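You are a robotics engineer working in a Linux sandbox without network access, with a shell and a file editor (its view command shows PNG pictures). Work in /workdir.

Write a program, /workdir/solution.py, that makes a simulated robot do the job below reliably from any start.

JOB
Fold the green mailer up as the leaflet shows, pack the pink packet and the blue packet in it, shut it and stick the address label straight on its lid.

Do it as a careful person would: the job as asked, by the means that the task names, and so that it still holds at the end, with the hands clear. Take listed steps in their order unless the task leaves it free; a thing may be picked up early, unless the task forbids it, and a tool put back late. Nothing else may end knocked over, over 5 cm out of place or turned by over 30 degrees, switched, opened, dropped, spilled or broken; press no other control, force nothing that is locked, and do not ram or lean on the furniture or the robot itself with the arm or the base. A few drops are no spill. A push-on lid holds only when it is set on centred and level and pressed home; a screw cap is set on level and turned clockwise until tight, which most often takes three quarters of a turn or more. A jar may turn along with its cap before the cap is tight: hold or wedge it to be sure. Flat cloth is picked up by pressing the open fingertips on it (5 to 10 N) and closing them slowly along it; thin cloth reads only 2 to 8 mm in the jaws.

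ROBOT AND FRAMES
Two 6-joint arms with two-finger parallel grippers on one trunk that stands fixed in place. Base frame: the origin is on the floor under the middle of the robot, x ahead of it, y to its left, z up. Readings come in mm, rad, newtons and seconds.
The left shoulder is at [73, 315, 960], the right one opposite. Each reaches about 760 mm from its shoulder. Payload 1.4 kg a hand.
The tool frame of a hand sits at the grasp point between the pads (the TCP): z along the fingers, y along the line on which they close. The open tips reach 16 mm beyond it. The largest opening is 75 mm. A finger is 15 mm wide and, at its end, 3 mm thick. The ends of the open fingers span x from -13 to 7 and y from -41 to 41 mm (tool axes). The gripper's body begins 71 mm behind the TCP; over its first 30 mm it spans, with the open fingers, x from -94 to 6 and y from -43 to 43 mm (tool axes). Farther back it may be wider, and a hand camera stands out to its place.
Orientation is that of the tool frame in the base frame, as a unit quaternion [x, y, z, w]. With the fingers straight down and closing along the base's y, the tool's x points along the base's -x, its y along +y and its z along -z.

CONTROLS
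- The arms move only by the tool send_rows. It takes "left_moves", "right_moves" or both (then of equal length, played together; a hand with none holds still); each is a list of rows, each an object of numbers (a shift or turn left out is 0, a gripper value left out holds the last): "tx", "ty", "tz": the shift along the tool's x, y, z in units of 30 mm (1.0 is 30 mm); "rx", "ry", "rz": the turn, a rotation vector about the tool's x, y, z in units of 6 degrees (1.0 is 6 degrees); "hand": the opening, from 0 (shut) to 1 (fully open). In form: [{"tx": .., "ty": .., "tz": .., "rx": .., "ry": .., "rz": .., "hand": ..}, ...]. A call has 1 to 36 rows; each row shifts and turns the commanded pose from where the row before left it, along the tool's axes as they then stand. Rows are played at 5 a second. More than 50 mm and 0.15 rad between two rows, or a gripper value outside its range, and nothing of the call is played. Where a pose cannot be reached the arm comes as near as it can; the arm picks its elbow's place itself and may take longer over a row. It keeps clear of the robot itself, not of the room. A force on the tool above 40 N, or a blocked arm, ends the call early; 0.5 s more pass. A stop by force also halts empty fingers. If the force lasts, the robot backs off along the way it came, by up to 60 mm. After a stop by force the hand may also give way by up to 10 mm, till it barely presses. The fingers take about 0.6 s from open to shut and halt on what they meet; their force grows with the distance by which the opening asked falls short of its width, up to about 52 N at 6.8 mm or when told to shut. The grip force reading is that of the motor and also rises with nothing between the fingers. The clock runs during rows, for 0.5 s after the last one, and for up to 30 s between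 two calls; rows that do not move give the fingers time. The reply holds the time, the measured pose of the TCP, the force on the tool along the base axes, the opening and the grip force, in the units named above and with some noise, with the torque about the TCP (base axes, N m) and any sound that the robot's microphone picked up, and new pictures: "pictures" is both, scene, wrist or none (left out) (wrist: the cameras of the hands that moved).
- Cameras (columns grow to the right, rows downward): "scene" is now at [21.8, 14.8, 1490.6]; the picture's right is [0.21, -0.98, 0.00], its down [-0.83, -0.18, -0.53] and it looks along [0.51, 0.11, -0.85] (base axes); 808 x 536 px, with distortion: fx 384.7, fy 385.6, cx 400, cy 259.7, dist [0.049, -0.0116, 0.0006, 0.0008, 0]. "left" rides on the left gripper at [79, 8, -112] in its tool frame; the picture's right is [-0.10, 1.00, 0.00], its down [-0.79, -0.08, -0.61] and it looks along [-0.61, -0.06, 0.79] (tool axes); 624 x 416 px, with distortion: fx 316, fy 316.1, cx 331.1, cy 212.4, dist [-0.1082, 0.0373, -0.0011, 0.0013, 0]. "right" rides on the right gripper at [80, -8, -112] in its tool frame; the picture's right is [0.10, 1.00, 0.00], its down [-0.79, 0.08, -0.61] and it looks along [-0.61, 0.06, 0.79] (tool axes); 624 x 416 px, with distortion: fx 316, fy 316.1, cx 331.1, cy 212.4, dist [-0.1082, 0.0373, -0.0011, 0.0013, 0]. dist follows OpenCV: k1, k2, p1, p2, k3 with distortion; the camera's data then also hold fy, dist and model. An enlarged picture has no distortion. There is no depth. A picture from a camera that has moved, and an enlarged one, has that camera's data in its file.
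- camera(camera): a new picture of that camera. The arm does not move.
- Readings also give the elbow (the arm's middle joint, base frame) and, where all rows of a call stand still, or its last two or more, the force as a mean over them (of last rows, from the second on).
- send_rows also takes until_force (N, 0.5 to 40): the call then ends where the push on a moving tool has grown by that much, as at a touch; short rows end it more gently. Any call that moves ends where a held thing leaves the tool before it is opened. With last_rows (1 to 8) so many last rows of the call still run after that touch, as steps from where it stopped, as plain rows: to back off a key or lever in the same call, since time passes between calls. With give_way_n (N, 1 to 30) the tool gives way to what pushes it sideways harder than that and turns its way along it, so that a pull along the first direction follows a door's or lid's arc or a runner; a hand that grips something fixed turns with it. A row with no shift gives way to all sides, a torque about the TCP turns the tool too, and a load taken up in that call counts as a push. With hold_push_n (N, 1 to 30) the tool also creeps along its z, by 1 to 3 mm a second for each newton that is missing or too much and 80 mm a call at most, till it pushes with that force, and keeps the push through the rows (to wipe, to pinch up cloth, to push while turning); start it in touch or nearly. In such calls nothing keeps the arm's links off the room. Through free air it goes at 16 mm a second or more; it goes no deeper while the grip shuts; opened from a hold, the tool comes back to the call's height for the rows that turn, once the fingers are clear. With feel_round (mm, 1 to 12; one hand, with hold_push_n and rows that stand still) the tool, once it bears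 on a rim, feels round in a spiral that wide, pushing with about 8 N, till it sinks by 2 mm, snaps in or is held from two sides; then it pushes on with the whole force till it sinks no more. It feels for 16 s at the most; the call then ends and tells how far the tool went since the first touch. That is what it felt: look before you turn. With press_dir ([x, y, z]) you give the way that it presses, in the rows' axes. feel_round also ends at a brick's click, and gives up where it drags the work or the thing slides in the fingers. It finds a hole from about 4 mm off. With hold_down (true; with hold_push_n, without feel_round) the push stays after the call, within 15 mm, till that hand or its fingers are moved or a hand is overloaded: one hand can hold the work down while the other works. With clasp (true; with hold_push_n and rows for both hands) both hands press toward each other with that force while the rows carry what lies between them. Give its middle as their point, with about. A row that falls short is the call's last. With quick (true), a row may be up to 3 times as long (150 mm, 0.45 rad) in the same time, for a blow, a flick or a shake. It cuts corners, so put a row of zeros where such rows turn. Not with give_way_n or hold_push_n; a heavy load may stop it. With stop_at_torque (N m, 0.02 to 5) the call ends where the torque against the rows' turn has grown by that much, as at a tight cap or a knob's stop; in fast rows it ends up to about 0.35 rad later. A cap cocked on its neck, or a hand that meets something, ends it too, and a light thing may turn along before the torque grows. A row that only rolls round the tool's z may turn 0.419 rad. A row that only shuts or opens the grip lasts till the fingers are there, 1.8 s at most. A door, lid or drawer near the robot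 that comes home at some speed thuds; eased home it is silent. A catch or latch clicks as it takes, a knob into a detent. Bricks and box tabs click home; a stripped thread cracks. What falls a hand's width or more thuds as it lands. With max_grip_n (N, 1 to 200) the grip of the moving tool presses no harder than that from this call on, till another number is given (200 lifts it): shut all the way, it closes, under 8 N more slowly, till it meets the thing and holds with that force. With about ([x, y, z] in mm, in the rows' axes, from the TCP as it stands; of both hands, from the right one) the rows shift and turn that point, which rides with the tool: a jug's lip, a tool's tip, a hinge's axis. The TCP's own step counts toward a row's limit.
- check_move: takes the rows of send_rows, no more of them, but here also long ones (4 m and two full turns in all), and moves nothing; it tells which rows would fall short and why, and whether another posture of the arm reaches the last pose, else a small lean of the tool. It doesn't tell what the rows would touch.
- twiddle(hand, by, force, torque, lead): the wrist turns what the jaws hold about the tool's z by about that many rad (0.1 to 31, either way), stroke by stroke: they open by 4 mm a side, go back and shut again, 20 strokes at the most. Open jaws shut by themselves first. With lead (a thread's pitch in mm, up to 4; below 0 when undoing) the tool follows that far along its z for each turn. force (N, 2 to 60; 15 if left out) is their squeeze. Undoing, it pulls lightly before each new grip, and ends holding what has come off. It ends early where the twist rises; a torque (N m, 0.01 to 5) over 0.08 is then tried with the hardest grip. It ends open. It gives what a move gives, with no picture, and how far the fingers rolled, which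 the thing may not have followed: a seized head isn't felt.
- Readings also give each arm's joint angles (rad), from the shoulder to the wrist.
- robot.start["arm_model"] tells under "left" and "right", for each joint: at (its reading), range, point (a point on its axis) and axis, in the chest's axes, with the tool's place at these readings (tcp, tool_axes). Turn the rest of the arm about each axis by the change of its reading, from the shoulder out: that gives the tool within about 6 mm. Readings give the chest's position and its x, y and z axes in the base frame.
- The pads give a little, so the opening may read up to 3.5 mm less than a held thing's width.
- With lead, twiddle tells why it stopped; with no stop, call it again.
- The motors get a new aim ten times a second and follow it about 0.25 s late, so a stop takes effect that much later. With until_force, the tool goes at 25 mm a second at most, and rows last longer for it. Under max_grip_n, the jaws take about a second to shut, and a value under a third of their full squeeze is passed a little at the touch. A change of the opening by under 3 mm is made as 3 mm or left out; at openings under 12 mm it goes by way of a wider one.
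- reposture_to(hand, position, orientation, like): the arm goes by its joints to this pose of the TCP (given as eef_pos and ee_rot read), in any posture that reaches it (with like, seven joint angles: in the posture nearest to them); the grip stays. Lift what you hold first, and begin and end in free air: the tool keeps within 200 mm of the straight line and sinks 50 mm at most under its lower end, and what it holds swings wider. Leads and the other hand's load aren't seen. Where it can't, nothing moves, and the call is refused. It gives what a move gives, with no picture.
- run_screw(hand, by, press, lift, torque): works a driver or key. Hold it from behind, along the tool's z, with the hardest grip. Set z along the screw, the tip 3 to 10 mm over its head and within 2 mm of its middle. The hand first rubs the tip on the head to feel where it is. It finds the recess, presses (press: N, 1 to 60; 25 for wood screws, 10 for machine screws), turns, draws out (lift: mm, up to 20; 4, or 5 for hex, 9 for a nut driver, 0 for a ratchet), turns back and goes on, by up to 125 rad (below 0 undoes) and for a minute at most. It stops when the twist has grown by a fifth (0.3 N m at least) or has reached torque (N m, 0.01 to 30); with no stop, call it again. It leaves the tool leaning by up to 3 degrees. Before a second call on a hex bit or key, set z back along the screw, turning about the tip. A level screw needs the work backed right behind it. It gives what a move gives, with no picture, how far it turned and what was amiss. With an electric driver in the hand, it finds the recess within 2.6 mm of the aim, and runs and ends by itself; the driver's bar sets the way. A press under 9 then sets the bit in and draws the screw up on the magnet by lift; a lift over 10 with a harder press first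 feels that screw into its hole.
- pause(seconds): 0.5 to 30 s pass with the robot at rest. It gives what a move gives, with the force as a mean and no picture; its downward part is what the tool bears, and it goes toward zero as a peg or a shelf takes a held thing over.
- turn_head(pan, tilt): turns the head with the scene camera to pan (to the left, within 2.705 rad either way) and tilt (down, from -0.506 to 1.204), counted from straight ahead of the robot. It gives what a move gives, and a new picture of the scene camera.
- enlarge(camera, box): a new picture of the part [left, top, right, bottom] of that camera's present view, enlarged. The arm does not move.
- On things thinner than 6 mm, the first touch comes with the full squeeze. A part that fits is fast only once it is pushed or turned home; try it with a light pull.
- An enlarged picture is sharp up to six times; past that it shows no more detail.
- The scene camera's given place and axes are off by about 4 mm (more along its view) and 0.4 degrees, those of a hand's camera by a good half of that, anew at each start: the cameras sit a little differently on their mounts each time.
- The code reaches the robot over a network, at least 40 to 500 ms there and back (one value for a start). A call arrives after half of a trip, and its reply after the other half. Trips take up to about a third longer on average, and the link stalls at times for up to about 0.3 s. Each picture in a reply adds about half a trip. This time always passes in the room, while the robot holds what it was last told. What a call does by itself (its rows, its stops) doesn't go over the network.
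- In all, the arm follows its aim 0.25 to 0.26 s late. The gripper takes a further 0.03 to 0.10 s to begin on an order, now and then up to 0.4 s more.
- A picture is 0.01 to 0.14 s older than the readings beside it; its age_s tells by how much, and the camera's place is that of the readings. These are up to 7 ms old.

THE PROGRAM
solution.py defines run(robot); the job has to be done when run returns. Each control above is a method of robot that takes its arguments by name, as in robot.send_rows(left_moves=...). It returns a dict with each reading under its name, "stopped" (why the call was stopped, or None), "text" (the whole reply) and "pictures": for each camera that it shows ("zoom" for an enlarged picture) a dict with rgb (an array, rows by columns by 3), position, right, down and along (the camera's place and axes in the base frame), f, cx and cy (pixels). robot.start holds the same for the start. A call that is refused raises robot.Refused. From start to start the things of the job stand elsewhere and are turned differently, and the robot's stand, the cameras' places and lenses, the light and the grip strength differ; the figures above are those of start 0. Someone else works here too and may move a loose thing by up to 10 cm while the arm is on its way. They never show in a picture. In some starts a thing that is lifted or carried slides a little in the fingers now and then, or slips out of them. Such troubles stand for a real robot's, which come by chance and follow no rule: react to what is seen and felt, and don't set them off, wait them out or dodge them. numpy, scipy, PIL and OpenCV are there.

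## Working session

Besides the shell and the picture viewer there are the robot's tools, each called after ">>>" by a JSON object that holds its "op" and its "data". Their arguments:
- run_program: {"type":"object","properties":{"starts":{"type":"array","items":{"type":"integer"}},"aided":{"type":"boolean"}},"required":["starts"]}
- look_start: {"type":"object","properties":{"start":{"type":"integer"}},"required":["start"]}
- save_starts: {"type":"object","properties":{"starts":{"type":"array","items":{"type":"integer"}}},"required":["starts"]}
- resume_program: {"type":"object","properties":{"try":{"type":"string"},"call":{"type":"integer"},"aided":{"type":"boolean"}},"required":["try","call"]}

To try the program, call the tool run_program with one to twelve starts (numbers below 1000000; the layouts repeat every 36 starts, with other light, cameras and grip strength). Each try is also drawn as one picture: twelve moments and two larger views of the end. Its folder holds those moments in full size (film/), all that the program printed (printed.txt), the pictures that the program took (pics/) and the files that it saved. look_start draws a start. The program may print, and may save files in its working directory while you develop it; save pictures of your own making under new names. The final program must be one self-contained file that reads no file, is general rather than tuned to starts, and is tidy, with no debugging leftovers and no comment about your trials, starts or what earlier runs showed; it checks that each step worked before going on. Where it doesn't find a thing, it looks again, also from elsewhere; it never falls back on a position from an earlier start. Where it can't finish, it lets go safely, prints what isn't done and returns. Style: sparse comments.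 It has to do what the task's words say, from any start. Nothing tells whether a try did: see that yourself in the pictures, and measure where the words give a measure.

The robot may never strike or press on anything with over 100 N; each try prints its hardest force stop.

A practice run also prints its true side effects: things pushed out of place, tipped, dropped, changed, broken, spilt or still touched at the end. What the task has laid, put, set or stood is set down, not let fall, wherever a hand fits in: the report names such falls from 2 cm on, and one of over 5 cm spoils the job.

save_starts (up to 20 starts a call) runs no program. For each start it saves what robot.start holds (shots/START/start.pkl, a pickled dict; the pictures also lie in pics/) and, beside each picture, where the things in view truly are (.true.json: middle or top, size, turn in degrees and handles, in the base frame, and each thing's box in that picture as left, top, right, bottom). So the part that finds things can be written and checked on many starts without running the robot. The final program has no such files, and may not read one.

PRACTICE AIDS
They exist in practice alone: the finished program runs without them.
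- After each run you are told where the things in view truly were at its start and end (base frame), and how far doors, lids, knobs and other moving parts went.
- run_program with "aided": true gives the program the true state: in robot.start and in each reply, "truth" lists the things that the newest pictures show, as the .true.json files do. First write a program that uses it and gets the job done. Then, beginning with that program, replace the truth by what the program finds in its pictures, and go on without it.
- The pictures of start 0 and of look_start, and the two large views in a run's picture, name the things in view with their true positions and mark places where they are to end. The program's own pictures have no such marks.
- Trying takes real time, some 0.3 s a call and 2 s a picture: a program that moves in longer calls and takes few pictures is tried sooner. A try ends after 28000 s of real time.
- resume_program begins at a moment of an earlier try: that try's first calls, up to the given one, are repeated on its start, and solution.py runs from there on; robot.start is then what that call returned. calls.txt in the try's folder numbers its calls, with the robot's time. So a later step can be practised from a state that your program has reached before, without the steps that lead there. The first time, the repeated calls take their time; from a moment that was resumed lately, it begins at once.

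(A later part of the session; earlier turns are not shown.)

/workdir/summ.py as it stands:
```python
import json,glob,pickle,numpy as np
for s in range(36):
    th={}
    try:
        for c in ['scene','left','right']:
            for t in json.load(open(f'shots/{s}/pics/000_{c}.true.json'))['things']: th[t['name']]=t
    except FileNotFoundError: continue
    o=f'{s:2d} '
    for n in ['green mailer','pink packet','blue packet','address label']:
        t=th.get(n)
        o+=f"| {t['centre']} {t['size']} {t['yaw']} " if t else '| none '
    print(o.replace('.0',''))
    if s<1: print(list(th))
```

View /workdir/tmp/m0.png

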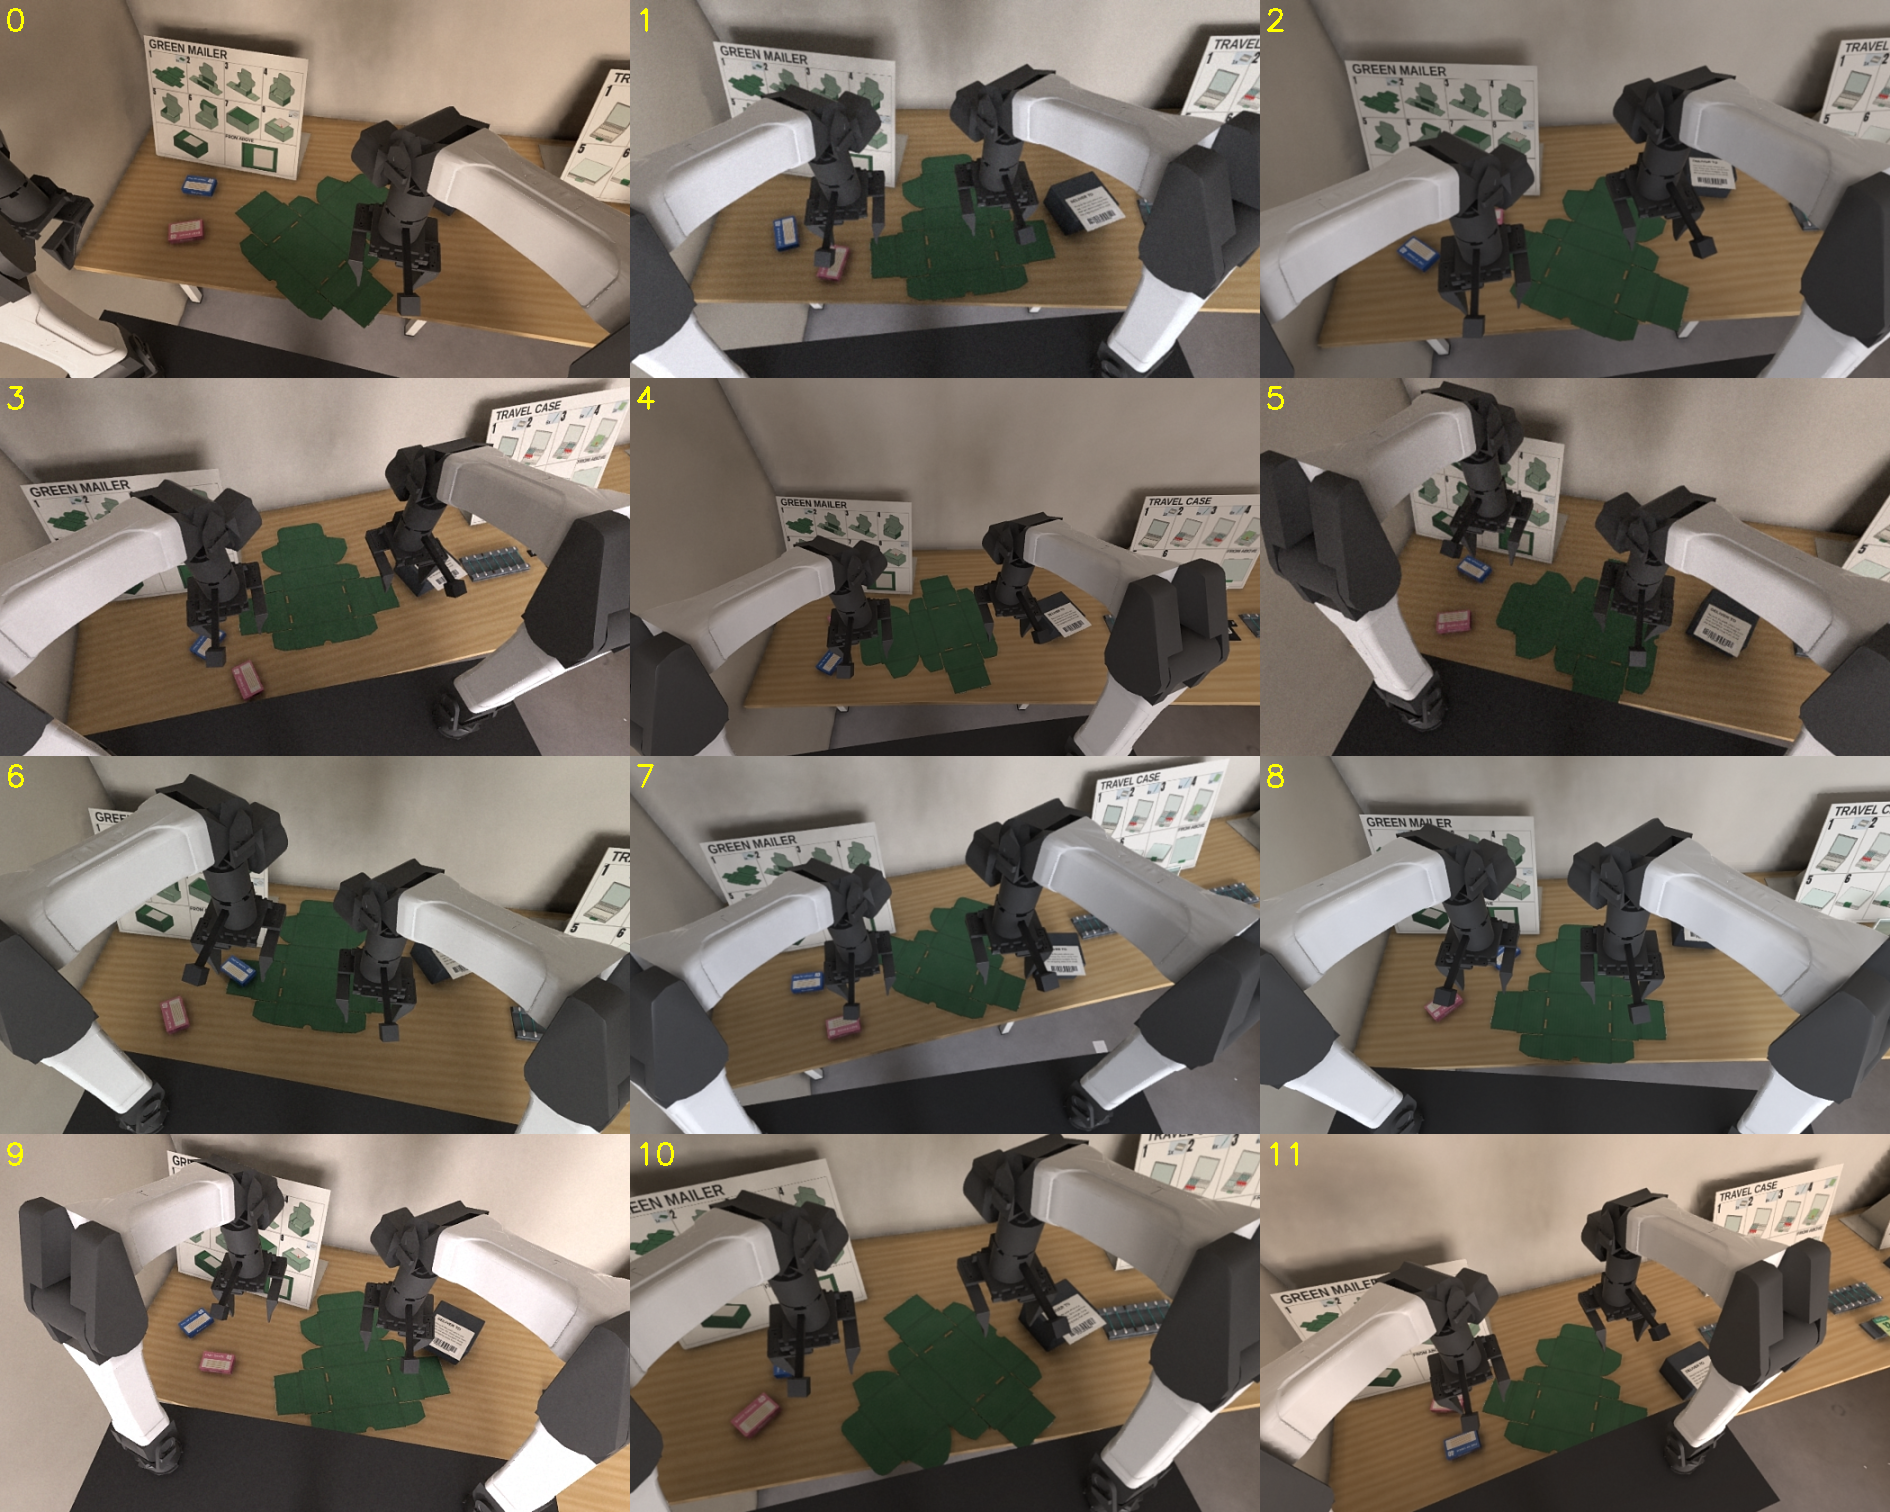

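View /workdir/tmp/m1.png

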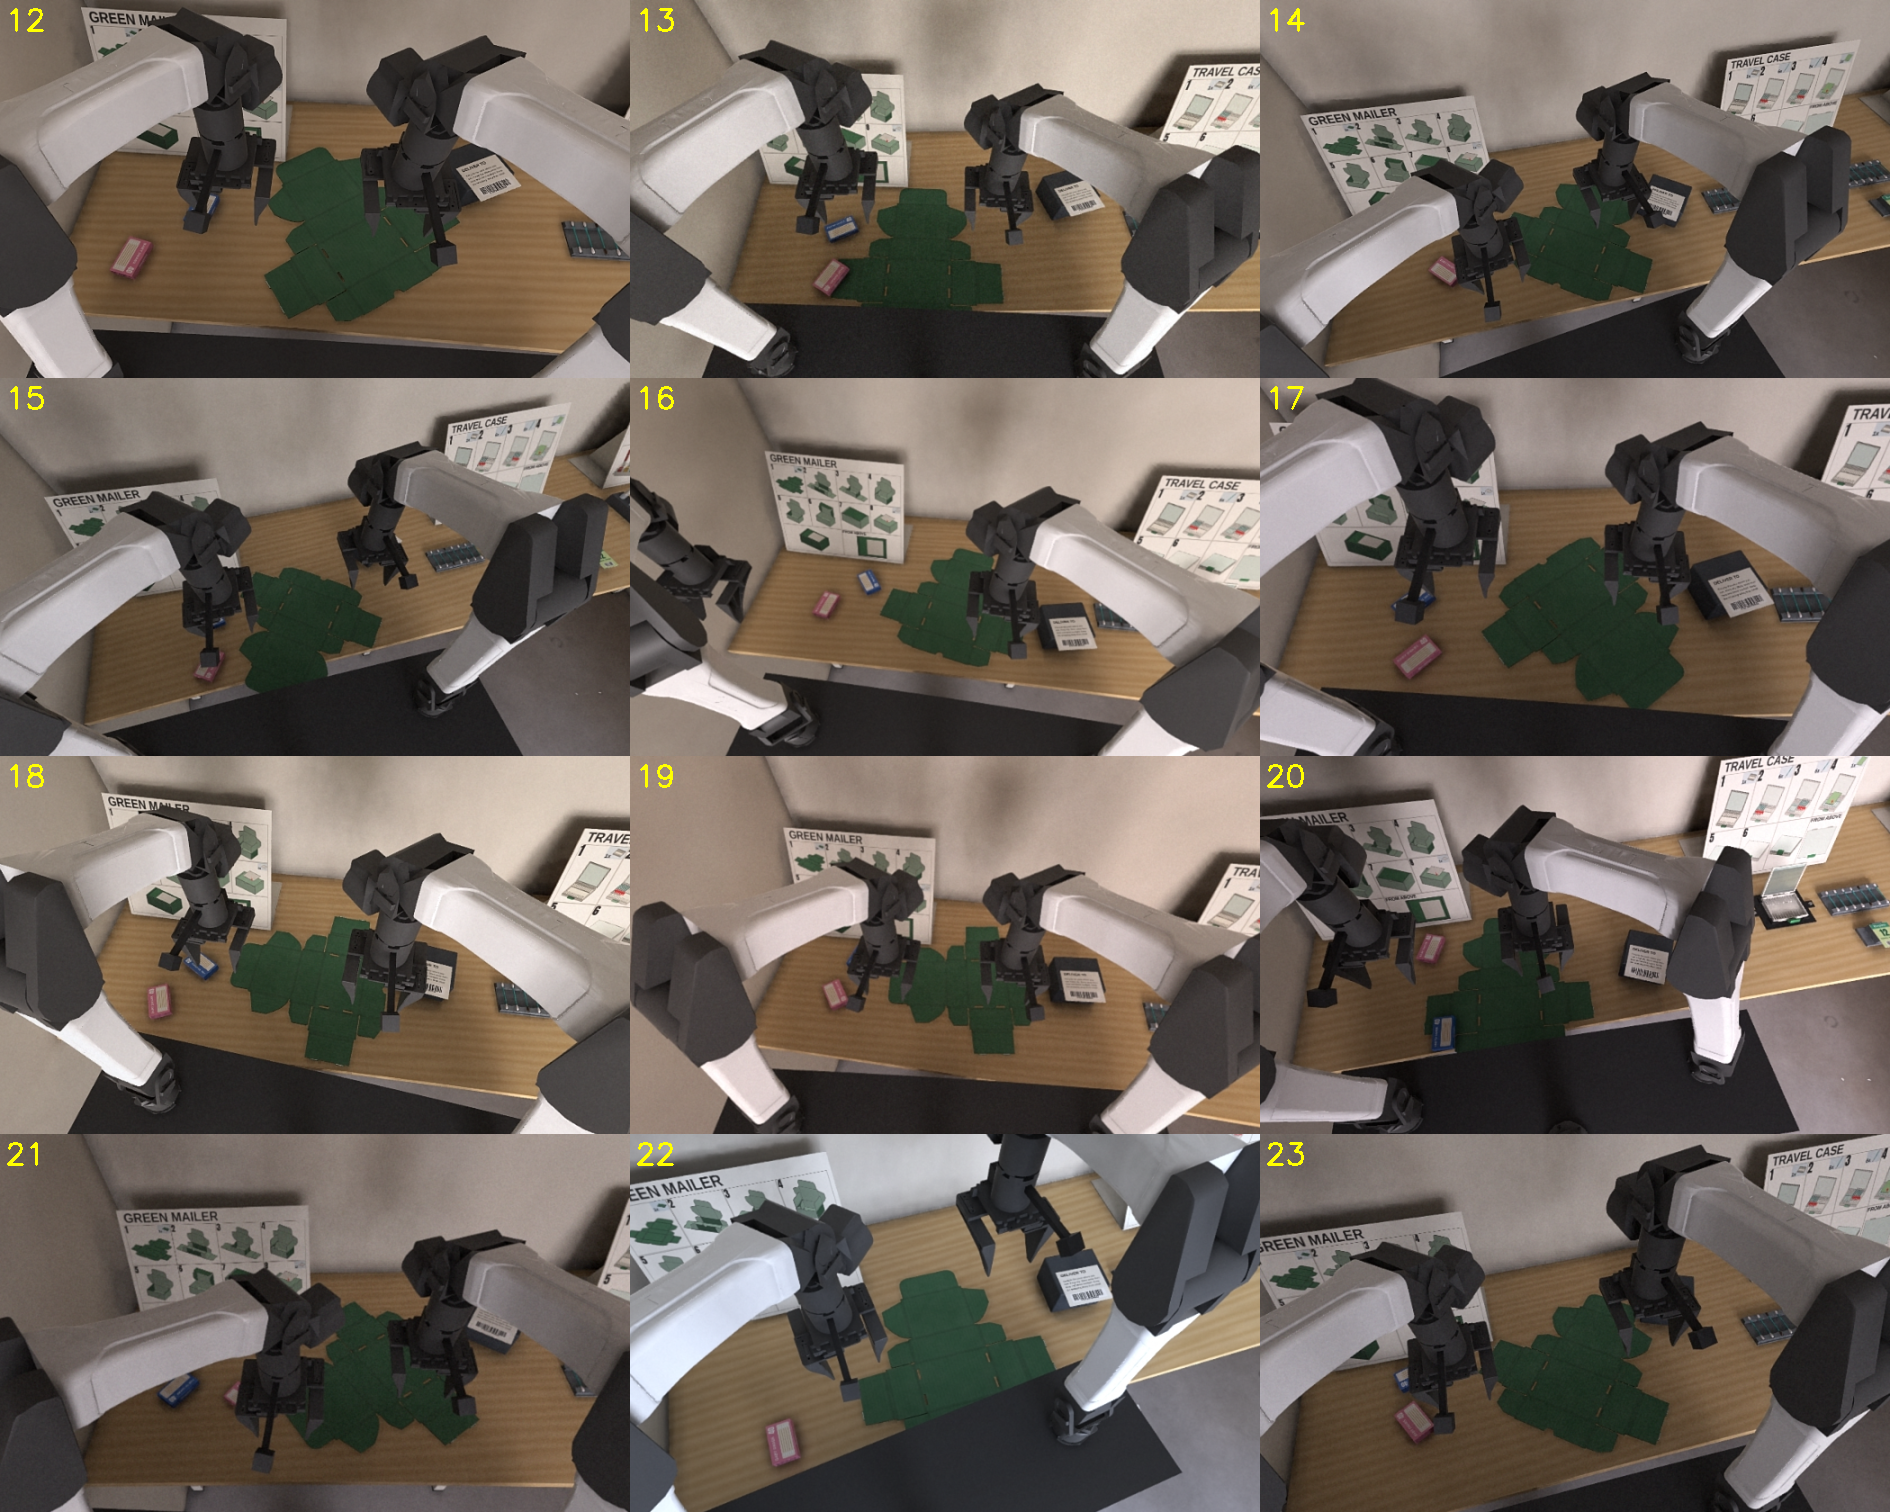

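```bash
cd /workdir; cat > solution.py <<'E'
import numpy as np, cv2
def run(robot):
    r=robot.send_rows(right_moves=[{"ty":-1.5}]*6)
    print(r['text'])
    r=robot.camera(camera='scene')
    print(r['text'])
    for b in ([215,35,410,205],[215,50,320,110],[305,55,410,125],[220,95,320,150],[305,100,410,165],[225,135,400,200],[320,190,510,370],[440,170,560,260]):
        r=robot.enlarge(camera='scene',box=b)
        print(r['text'], r['pictures']['zoom']['rgb'].shape)
    print(r.get('truth'))
E
```

```text
(no output)
```

>>> {"op": "run_program", "data": {"starts": [0], "aided": true}}

```text
start 0: the program ran to its end; ended at 8 s after 10 calls; force stops 0; side effects: none; picture: runs/004_start0/film.png
truly, at the start (base frame, mm): green mailer middle [430.0, 100.0, 742.0], turned -122.0 degrees; pink packet middle [414.0, 411.0, 749.0], turned 113.0 degrees; green mailer inside top [434.0, 97.0, 743.0], turned -122.0 degrees; blue packet middle [561.0, 435.0, 749.0], turned -86.0 degrees; address label middle [653.0, -192.0, 815.0], turned -121.0 degrees; green mailer right inner wall middle [331.0, -62.0, 742.0], turned to -0.0 degrees (shut 90.0, open 0.0); green mailer right wall top middle [349.0, -32.0, 742.0], turned to -0.0 degrees (shut 90.0, open 0.0); green mailer right front ear middle [296.0, 51.0, 742.0], turned to -0.0 degrees (shut 90.0, open 0.0); green mailer right outer wall middle [368.0, -3.0, 742.0], turned to -0.0 degrees (shut 90.0, open 0.0); green mailer right back ear middle [448.0, -42.0, 742.0], turned to -0.0 degrees (shut 90.0, open 0.0); green mailer front wall middle [354.0, 147.0, 742.0], turned to -0.0 degrees (shut 90.0, open 0.0); green mailer back wall middle [508.0, 52.0, 742.0], turned to -0.1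 degrees (shut 90.0, open 0.0); green mailer right lid wing middle [531.0, -80.0, 742.0], turned to -0.0 degrees (shut 90.0, open 0.0); green mailer left front ear middle [413.0, 241.0, 742.0], turned to -0.0 degrees (shut 90.0, open 0.0); green mailer lid middle [583.0, 6.0, 742.0], turned to 0.0 degrees (shut 90.0, open 0.0); green mailer left outer wall middle [493.0, 202.0, 742.0], turned to -0.0 degrees (shut 90.0, open 0.0)
truly, at the end (base frame, mm): green mailer middle [430.0, 100.0, 742.0], turned -122.0 degrees; pink packet middle [414.0, 411.0, 749.0], turned 113.0 degrees; green mailer inside top [434.0, 97.0, 743.0], turned -122.0 degrees; blue packet middle [561.0, 435.0, 749.0], turned -86.0 degrees; address label middle [653.0, -192.0, 815.0], turned -121.0 degrees; green mailer right inner wall middle [331.0, -62.0, 742.0], turned to -0.0 degrees (shut 90.0, open 0.0); green mailer right wall top middle [349.0, -32.0, 742.0], turned to -0.0 degrees (shut 90.0, open 0.0); green mailer left front ear middle [413.0, 241.0, 742.0], turned to -0.0 degrees (shut 90.0, open 0.0); teal swab middle [582.0, -427.0, 755.0], turned 4.0 degrees; green mailer right back ear middle [448.0, -42.0, 742.0], turned to -0.0 degrees (shut 90.0, open 0.0); green mailer right outer wall middle [368.0, -3.0, 742.0], turned to -0.0 degrees (shut 90.0, open 0.0); green mailer right lid wing middle [531.0, -80.0, 742.0], turned to -0.0 degrees (shut 90.0, open 0.0); swab rest middle [587.0, -502.0, 747.0], turned -86.0 degrees; green mailer right front ear middle [296.0, 51.0, 742.0], turned to -0.0 degrees (shut 90.0, open 0.0); green mailer front wall middle [354.0, 147.0, 742.0], turned to -0.0 degrees (shut 90.0, open 0.0)
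truly, parts that move: green mailer right inner wall turns from 90 (shut) to 0 (open) degrees: -0 at the start, -0 to -0 on the way, -0 at the end; green mailer right wall top turns from 90 (shut) to 0 (open) degrees: -0 at the start, -0 to -0 on the way, -0 at the end; green mailer right front ear turns from 90 (shut) to 0 (open) degrees: -0 at the start, -0 to -0 on the way, -0 at the end; green mailer right outer wall turns from 90 (shut) to 0 (open) degrees: -0 at the start, -0 to -0 on the way, -0 at the end; green mailer right back ear turns from 90 (shut) to 0 (open) degrees: -0 at the start, -0 to -0 on the way, -0 at the end; green mailer front wall turns from 90 (shut) to 0 (open) degrees: -0 at the start, -0 to -0 on the way, -0 at the end; green mailer back wall turns from 90 (shut) to 0 (open) degrees: -0.1 at the start, -0.1 to -0.1 on the way, -0.1 at the end; green mailer right lid wing turns from 90 (shut) to 0 (open) degrees: -0 at the start, -0 to -0 on the way, -0 at the end
nk packet', 'centre': [414.0, 411.0, 749.0], 'size': [82.0, 50.0, 18.0], 'yaw': 113.0, 'tilt': 0, 'foot_top_z': [740.0, 758.0]}, {'name': 'green mailer inside', 'top': [434.0, 97.0, 743.0], 'size': [132.0, 91.0], 'yaw': -122.0}, {'name': 'blue packet', 'centre': [561.0, 435.0, 749.0], 'size': [82.0, 50.0, 18.0], 'yaw': -86.0, 'tilt': 0, 'foot_top_z': [740.0, 758.0]}, {'name': 'address label', 'centre': [653.0, -192.0, 815.0], 'size': [100.0, 92.0, 0.0], 'yaw': -121.0, 'tilt': 0, 'foot_top_z': [814.0, 816.0]}, {'name': 'green mailer right inner wall', 'centre': [331.0, -62.0, 742.0], 'handles': [[319.0, -81.0, 741.0]], 'moves': 'turns', 'axis': [-0.85, 0.52, 0.0], 'pivot': [348.0, -35.0, 742.0], 'now': -0.0, 'shut_open': [90.0, 0.0]}, {'name': 'green mailer right wall top', 'centre':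 [349.0, -32.0, 742.0], 'moves': 'turns', 'axis': [-0.85, 0.52, 0.0], 'pivot': [351.0, -29.0, 742.0], 'now': -0.0, 'shut_open': [90.0, 0.0]}, {'name': 'green mailer left front ear', 'centre': [413.0, 241.0, 742.0], 'handles': [[427.0, 257.0, 742.0]], 'moves': 'turns', 'axis': [0.85, -0.52, 0.0], 'pivot': [397.0, 220.0, 742.0], 'now': -0.0, 'shut_open': [90.0, 0.0]}, {'name': 'teal swab', 'centre': [582.0, -427.0, 755.0], 'size': [75.0, 5.0, 5.0], 'yaw': 4.0, 'tilt': 0, 'foot_top_z': [753.0, 758.0]}, {'name': 'green mailer right back ear', 'centre': [448.0, -42.0, 742.0], 'handles': [[434.0, -58.0, 742.0]], 'moves': 'turns', 'axis': [-0.85, 0.52, 0.0], 'pivot': [464.0, -21.0, 742.0], 'now': -0.0, 'shut_open': [90.0, 0.0]}, {'name': 'green mailer right outer wall', 'centre': [368.0, -3.0, 742.0], 'moves': 'turns', 'axis': [-0.85, 0.52, 0.0], 'pivot': [384.0, 24.0, 742.0], 'now': -0.0, 'shut_open': [90.0, 0.0]}, {'name': 'teal swab', 'centre': [583.0, -452.0, 755.0], 'size': [75.0, 5.0, 5.0], 'yaw': 4.0, 'tilt': 0, 'foot_top_z': [753.0, 758.0]}, {'name': 'oil stained swab', 'centre': [585.0, -477.0, 755.0], 'size': [75.0, 5.0, 5.0], 'yaw': 4.0, 'tilt': 0, 'foot_top_z': [753.0, 758.0]}, {'name': 'green mailer right lid wing', 'centre': [531.0, -80.0, 742.0], 'handles': [[530.0, -106.0, 742.0]], 'moves': 'turns', 'axis': [-0.85, 0.52, 0.0], 'pivot': [542.0, -59.0, 742.0], 'now': -0.0, 'shut_open': [90.0, 0.0]}, {'name': 'teal swab', 'centre': [587.0, -502.0, 755.0], 'size': [75.0, 5.0, 5.0], 'yaw': 4.0, 'tilt': 0, 'foot_top_z': [753.0, 758.0]}, {'name': 'swab rest', 'centre': [587.0, -502.0, 747.0], 'size': [175.0, 85.0, 15.0], 'yaw': -86.0, 'tilt': 0, 'foot_top_z': [740.0, 755.0]}]
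```

```bash
cd /workdir; ls runs/004_start0 runs/004_start0/*/; cat runs/004_start0/calls.txt; head -c 2500 runs/004_start0/printed.txt
```

```text
runs/004_start0:
calls.txt
film
film.png
pics
printed.txt
solution.py

runs/004_start0/film/:
00_0s.png
01_0s.png
02_2s.png
03_2s.png
04_2s.png
05_2s.png
06_7s.png
07_7s.png
08_7s.png
09_7s.png
10_8s.png
11_8s.png

runs/004_start0/pics/:
000_left.json
000_left.png
000_right.json
000_right.png
000_scene.json
000_scene.png
002_scene.json
002_scene.png
003_zoom.json
003_zoom.png
004_zoom.json
004_zoom.png
005_zoom.json
005_zoom.png
006_zoom.json
006_zoom.png
007_zoom.json
007_zoom.png
008_zoom.json
008_zoom.png
009_zoom.json
009_zoom.png
010_zoom.json
010_zoom.png
1 1.9 s send_rows
2 2.4 s camera
3 3.1 s enlarge
4 3.8 s enlarge
5 4.4 s enlarge
6 5.0 s enlarge
7 5.6 s enlarge
8 6.2 s enlarge
9 6.9 s enlarge
10 7.5 s enlarge
t: 1.9
left_eef_pos: [202.6, 521.0, 956.2]
left_ee_rot: [0.0, 1.0, 0.005, -0.004]
left_wrist_force: [0.3, 0.4, -0.5]
left_ft_torque: [0.01, 0.0, 0.01]
left_opening: 75.0
left_grip_force: 0.1
left_joint angles: [-0.862, 0.066, 0.0, 1.852, 1.22, 1.583, -0.862]
left_elbow: [85.0, 328.9, 1223.1]
right_eef_pos: [269.4, -319.8, 991.9]
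right_ee_rot: [-0.001, 1.0, -0.004, -0.002]
right_wrist_force: [1.1, -0.2, -0.3]
right_ft_torque: [-0.02, 0.0, -0.02]
right_opening: 75.0
right_grip_force: 0.1
right_joint angles: [-0.072, -0.066, 0.0, 1.843, 1.367, 1.58, -0.073]
right_elbow: [62.0, -300.1, 1223.0]
right joints allow a turn about the tool's z of: [2.269, -2.094]
chest position: [0.2, -0.0, 959.9]
chest axes: [[1.0, 0.0, 0.0], [0.0, 1.0, 0.0], [0.0, 0.0, 1.0]]
head pan, tilt: [0.216, 1.016]
taken
3.23 times; it has an f, cx and cy of its own (539, 808, 3)
7.82 times; it has an f, cx and cy of its own (539, 808, 3)
7.75 times; it has an f, cx and cy of its own (539, 808, 3)
8.20 times; it has an f, cx and cy of its own (539, 808, 3)
7.73 times; it has an f, cx and cy of its own (539, 808, 3)
4.66 times; it has an f, cx and cy of its own (539, 808, 3)
3.01 times; it has an f, cx and cy of its own (539, 808, 3)
6.01 times; it has an f, cx and cy of its own (539, 808, 3)
[{'name': 'green mailer', 'centre': [430.0, 100.0, 742.0], 'size': [176.0, 118.0, 3.0], 'yaw': -122.0, 'tilt': 0, 'foot_top_z': [740.0, 743.0]}, {'name': 'pink packet', 'centre': [414.0, 411.0, 749.0], 'size': [82.0, 50.0, 18.0], 'yaw': 113.0, 'tilt': 0, 'foot_top_z': [740.0, 758.0]}, {'name': 'green mailer inside', 'top': [434.0, 97.0, 743.0], 'size': [132.0, 91.0], 'yaw': -122.0}, {'name': 'blue packet', 'centre': [561.0, 435.0, 749.0], 'size': [82.0, 50.0, 18.0], 'yaw': -86.0, 'tilt': 0, 'foot_top_z': [740.0, 758.0]}, {'name': 'address label', 'centre': [653.0, -192.0, 815.0], 'size': [100.0, 92.0, 0.0], 'yaw': -121.0, 'tilt': 0, 'foot_top_z': [814.0, 816.0]}, {'name': 'green mailer right inner wall', 'centre': [331.0, -62.0, 742.0], 'handles': [[319.0, -81.0, 741.0]], 'moves': 'turns', 'axis': [-0.85, 0.52, 0.0], 'pivot': [348.0, -35.0, 742.0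], 'now': -0.0, 'shut_open': [90.0, 0.0]}, {'name': 'green mailer right wall top', 'centre': [349.0, -32.0, 742.0], 'moves': 'turns', 'axis': [-0.85, 0.52, 0.0], 'pivot': [351.0, -29.0, 742.0], 'now': -0.0, 'shut_open': [90.0, 0.0]}, {'name': 'green mailer left front ear', 'centre': [413.0, 241.0, 742.0], 'handles': [[427.0, 257.0, 742.0]], 'moves': 'turns', 'ax
```

View /workdir/runs/004_start0/pics/003_zoom.png

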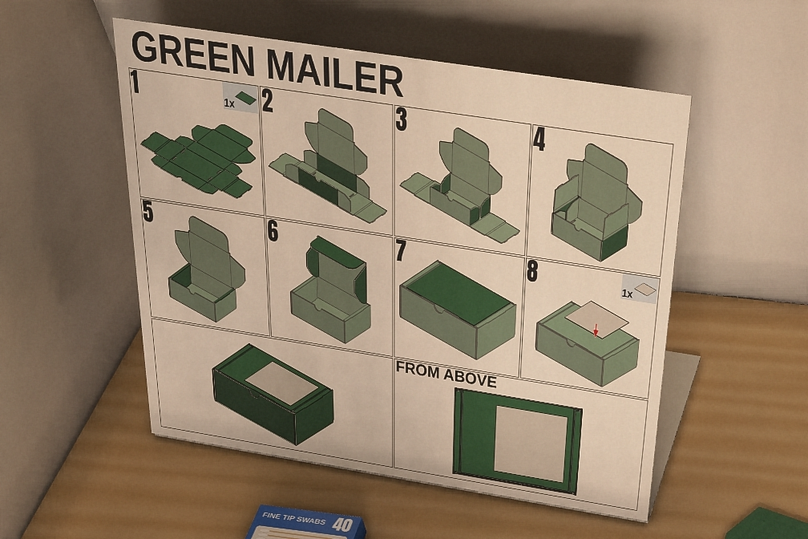

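```bash
cd /workdir; python3 -c "
import cv2,numpy as np
I=[cv2.imread(f'runs/004_start0/pics/00{i}_zoom.png') for i in (4,5,6,7)]
cv2.imwrite('tmp/a.png',np.vstack([np.hstack(I[:2]),np.hstack(I[2:])]))
I=[cv2.imread(f'runs/004_start0/pics/{i:03d}_zoom.png') for i in (8,9,10,10)]
I[3]=cv2.resize(cv2.imread('runs/004_start0/pics/002_scene.png'),(808,539))
cv2.imwrite('tmp/b.png',np.vstack([np.hstack(I[:2]),np.hstack(I[2:])]))
"
```

```text
(no output)
```

View /workdir/tmp/a.png

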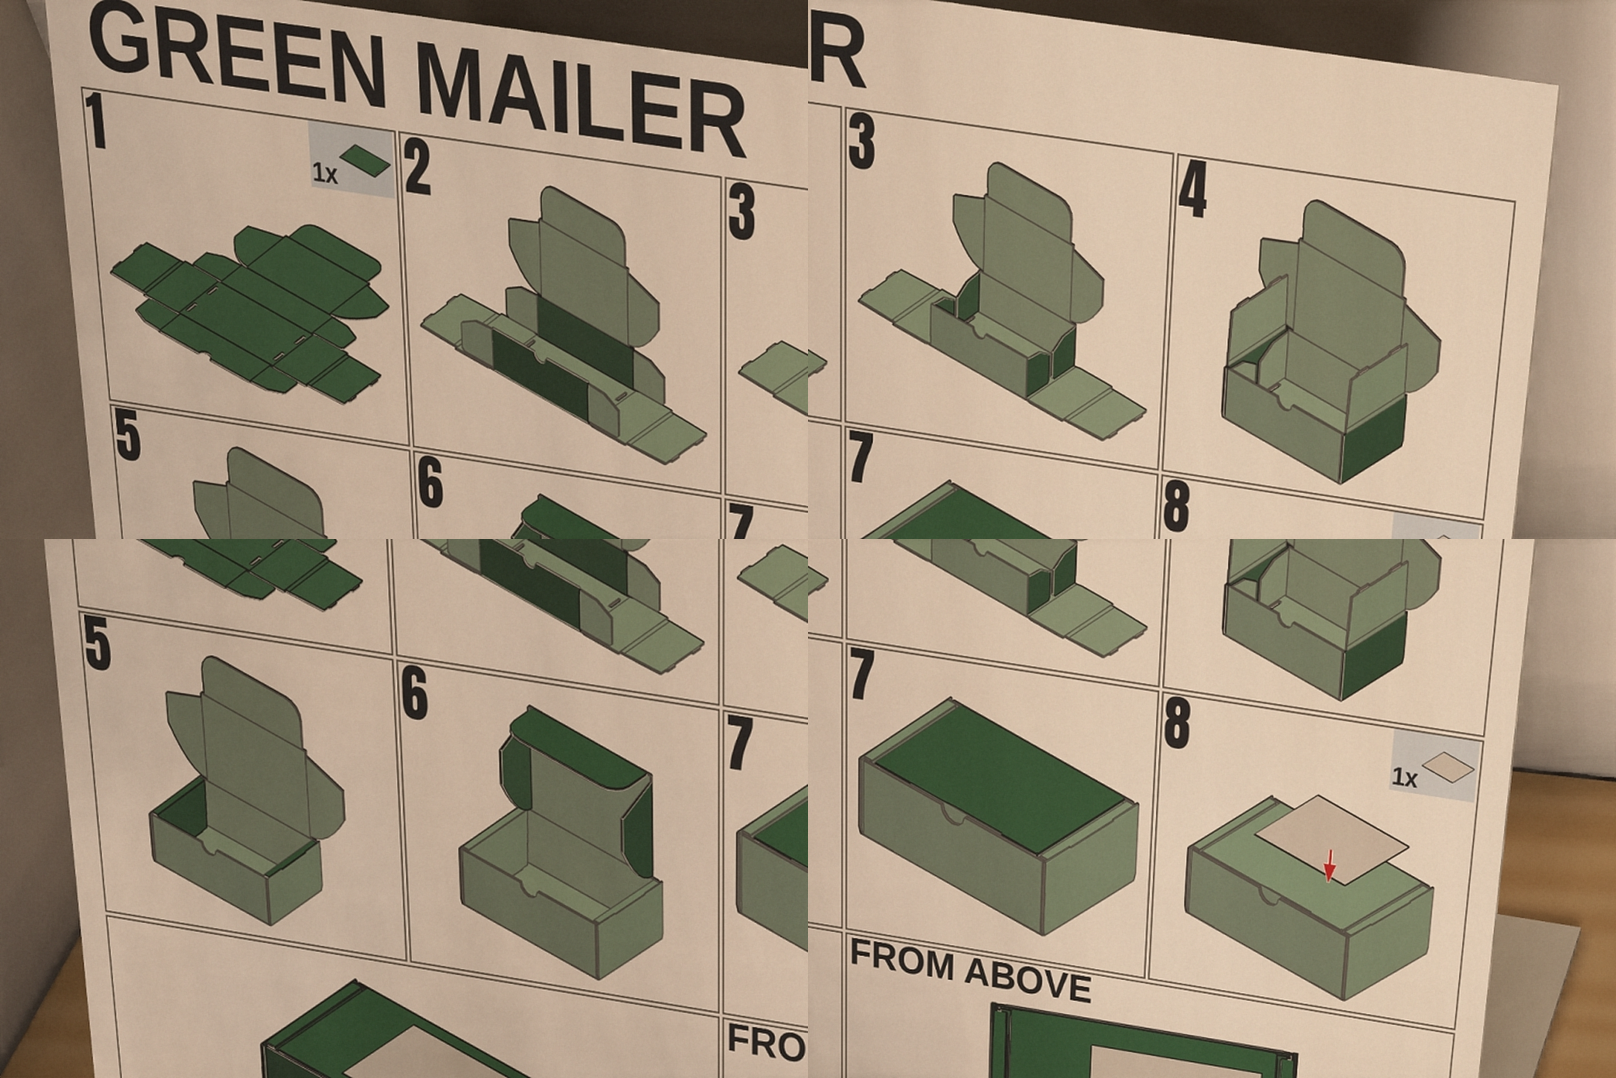

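View /workdir/tmp/b.png

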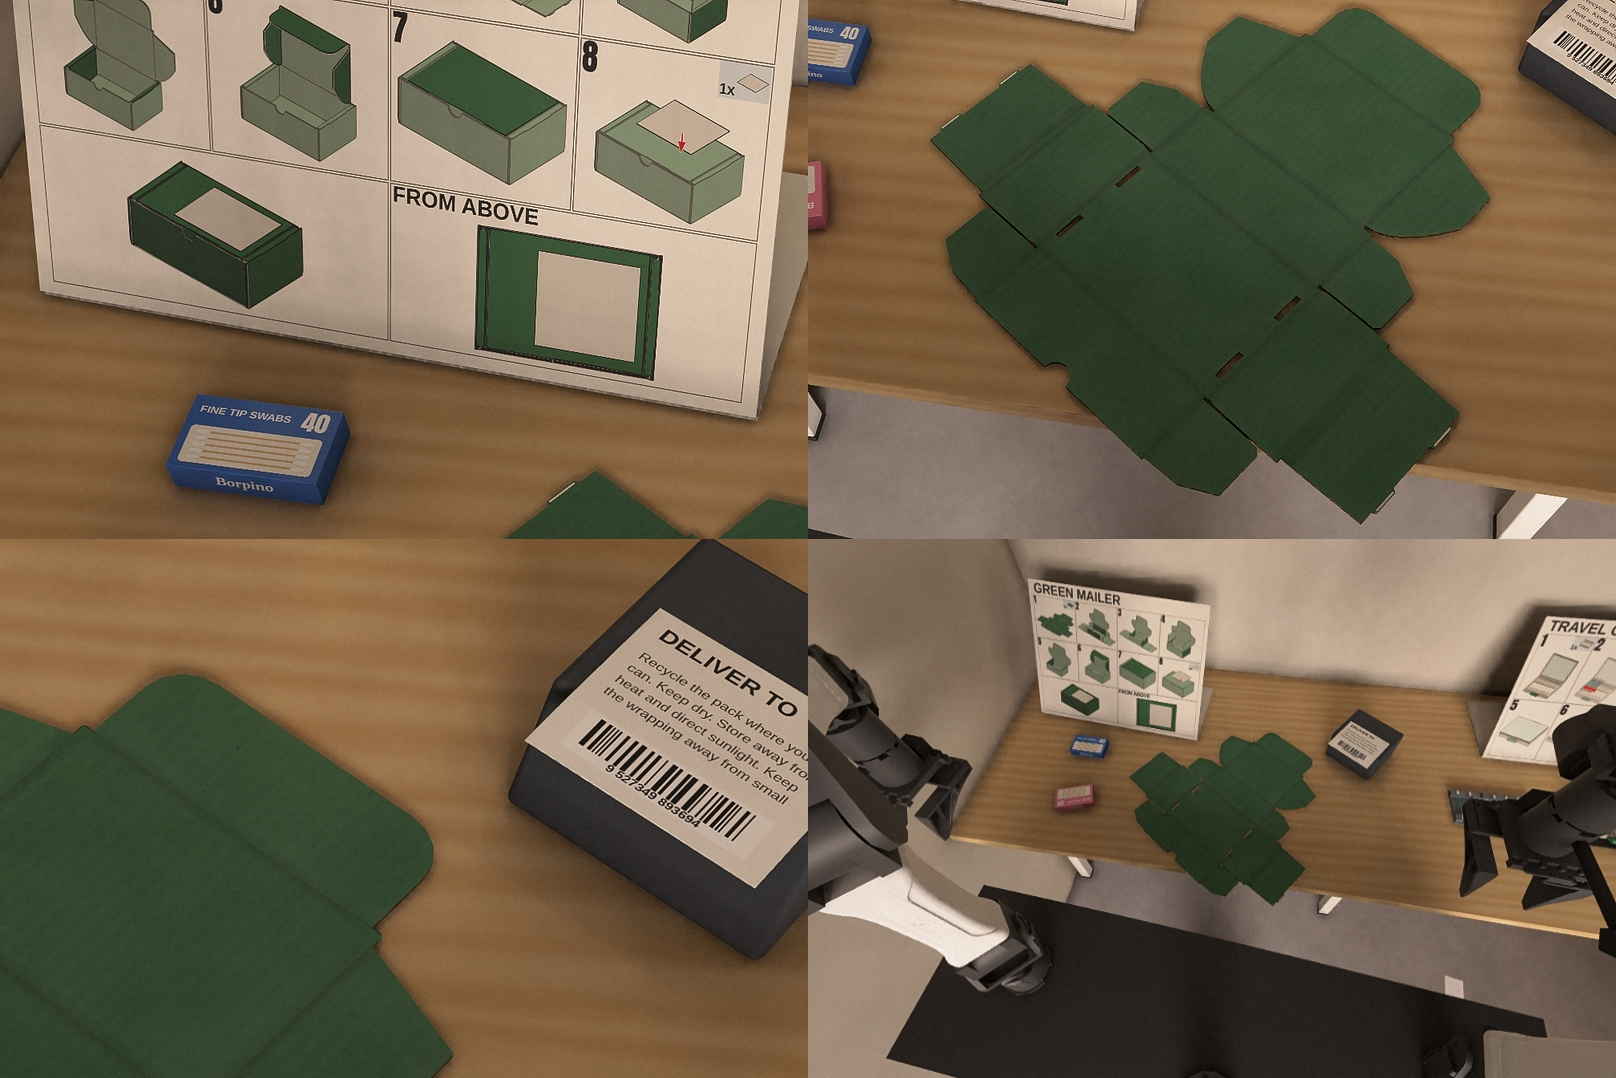

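```bash
cd /workdir
cat runs/004_start0/pics/009_zoom.json; cat > rect.py <<'E'
import cv2,json,numpy as np
def load(p):
    c=json.load(open(p+'.json')); c={k:(np.array(v) if isinstance(v,list) else v) for k,v in c.items()}
    c['rgb']=cv2.imread(p+'.png')[:,:,::-1].copy(); return c
def project(c,P):
    d=np.asarray(P,float)-c['position']; z=d@c['along']; x=d@c['right']/z; y=d@c['down']/z
    if 'dist' in c and c['dist'] is not None:
        k1,k2,p1,p2,k3=c['dist']; r=x*x+y*y; s=1+k1*r+k2*r*r+k3*r**3
        x,y=x*s+2*p1*x*y+p2*(r+2*x*x), y*s+p1*(r+2*y*y)+2*p2*x*y
    return np.stack([c['f']*x+c['cx'],c.get('fy',c['f'])*y+c['cy']],-1)
def rectify(c,o,yaw,u0,u1,v0,v1,s):
    a=np.radians(yaw); U=np.array([np.cos(a),np.sin(a),0]); V=np.array([-np.sin(a),np.cos(a),0])
    u,v=np.meshgrid(np.arange(u0,u1,1/s),np.arange(v1,v0,-1/s))
    p=project(c,np.array(o)+u[...,None]*U+v[...,None]*V).astype(np.float32)
    return cv2.remap(c['rgb'],p[...,0],p[...,1],cv2.INTER_CUBIC)
if __name__=='__main__':
    c=load('runs/004_start0/pics/009_zoom')
    s=3
    im=rectify(c,[430,100,743],-121.7,-240,240,-140,300,s)[:,:,::-1]
    im=np.clip(im*2.0,0,255).astype(np.uint8).copy()
    for u in range(-240,240,20): cv2.putText(im,str(u),((u+240)*s,12),0,.4,(255,255,255)); cv2.line(im,((u+240)*s,0),((u+240)*s,25),(255,255,255))
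    for v in range(-140,300,20): cv2.putText(im,str(v),(2,(300-v)*s),0,.4,(255,255,255)); cv2.line(im,(0,(300-v)*s),(35,(300-v)*s),(255,255,255))
    cv2.imwrite('tmp/a.png',im)
E
python3 rect.py
```

```text
{"position": [21.8, 14.8, 1490.6], "right": [0.2146, -0.9767, 0.0], "down": [-0.83, -0.1824, -0.5272], "along": [0.5149, 0.1131, -0.8498], "f": 1157.6, "cx": 359.4, "cy": 209.0, "age_s": 0.027}
```

View /workdir/tmp/a.png

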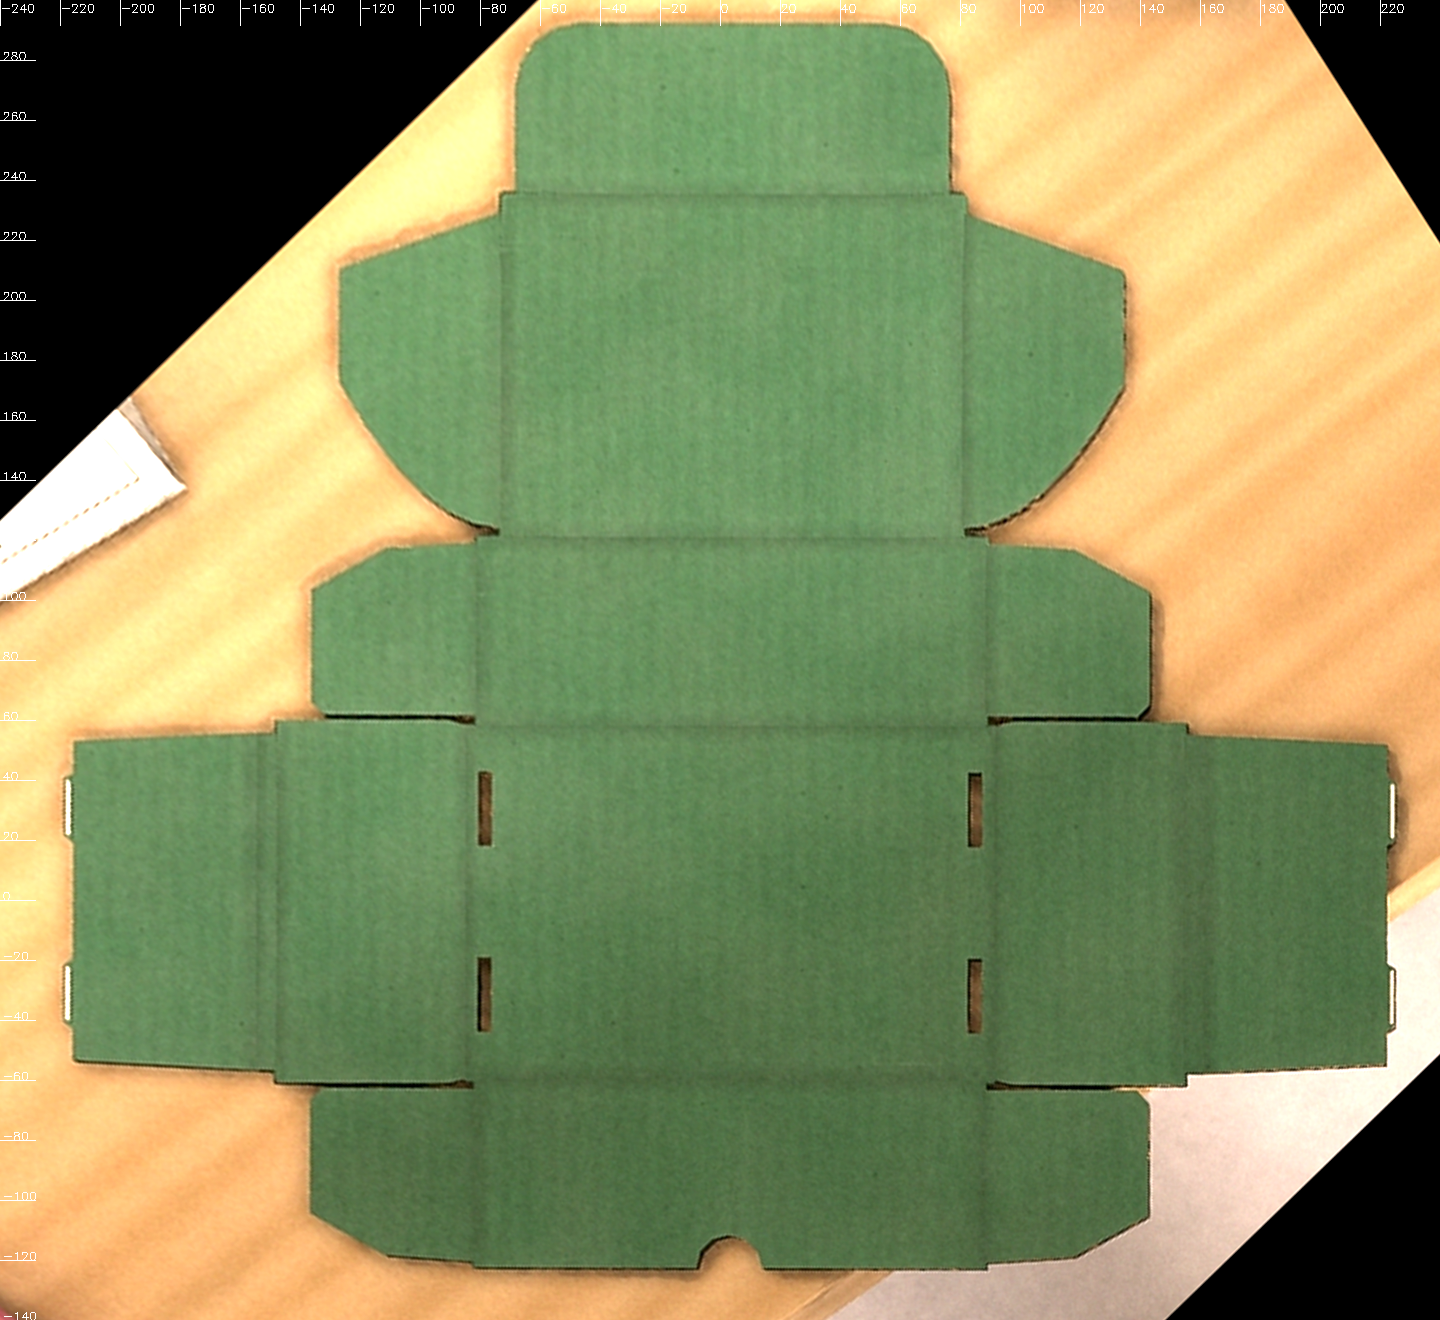

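```bash
cd /workdir; mkdir -p src; cat > src/t0.py <<'E'
import numpy as np, cv2, pickle
from scipy.spatial.transform import Rotation as Rot
def pose(r,h):
    T=np.eye(4); T[:3,:3]=Rot.from_quat(r[h+'_ee_rot']).as_matrix(); T[:3,3]=r[h+'_eef_pos']; return T
def rows(A,B,n=None,hand=None):
    rv=Rot.from_matrix(A[:3,:3].T@B[:3,:3]).as_rotvec(); d=B[:3,3]-A[:3,3]
    n=n or int(max(np.linalg.norm(d)/40,np.linalg.norm(rv)/.12))+1
    out=[]; R=A[:3,:3]
    for i in range(n):
        t=R.T@d/n/30; w=np.degrees(rv/n)/6
        o=dict(tx=t[0],ty=t[1],tz=t[2],rx=w[0],ry=w[1],rz=w[2])
        if hand is not None: o['hand']=hand
        out.append({k:float(v) for k,v in o.items()}); R=R@Rot.from_rotvec(rv/n).as_matrix()
    return out
DOWN=np.diag([-1.,1,-1])
def P(p,yaw=0,pitch=0,roll=0):
    T=np.eye(4); T[:3,:3]=Rot.from_euler('ZYX',[yaw,-pitch,roll],degrees=True).as_matrix()@DOWN; T[:3,3]=p; return T
def run(robot):
    r=robot.start; log=[r]
    cmd={h:pose(r,h) for h in('left','right')}
    f=open('log.txt','w')
    def go(h,T,hand=None,**k):
        r=robot.send_rows(**{h+'_moves':rows(cmd[h],T,hand=hand)},**k); cmd[h]=T
        M=pose(r,h); print(h,r['t'],np.round(M[:3,3]-T[:3,3],1),np.round(np.degrees(Rot.from_matrix(M[:3,:3]@T[:3,:3].T).as_rotvec()),1),r[h+'_wrist_force'],r['stopped'],file=f)
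        r['cmd']=T; r['h']=h
        log.append(r); return r
    go('left',P([200,400,1000])); go('right',P([200,-400,1000]))
    log.append(robot.camera(camera='scene')); log.append(robot.enlarge(camera='scene',box=[280,150,520,350]))
    for h,s in(('left',1),('right',-1)):
        for p,y,pi,ro in [([380,60,900],0,0,0),([380,60,830],-30,0,0),([400,30,800],-70,0,0),([330,0,800],-90,20,0),([450,0,800],-45,30,0),([350,80,790],20,0,-20),([300,120,790],-120,20,0),([450,130,790],-90,45,0),([400,50,790],0,20,30),([400,100,850],40,0,0)]:
            T=P([p[0],p[1]*s,p[2]],y*s,pi,ro*s)
            go(h,T,hand=0)
            for i in range(2): go(h,T)
            log.append(robot.camera(camera=h)); log[-1]['h']=h
            log.append(robot.camera(camera='scene'))
        go(h,P([200,400*s,1000]))
    for r in log:
        for c in r.get('pictures',{}).values(): c.pop('rgb',None)
    pickle.dump(log,open('log.pkl','wb'))
E
cp src/t0.py solution.py
```

```text
(no output)
```

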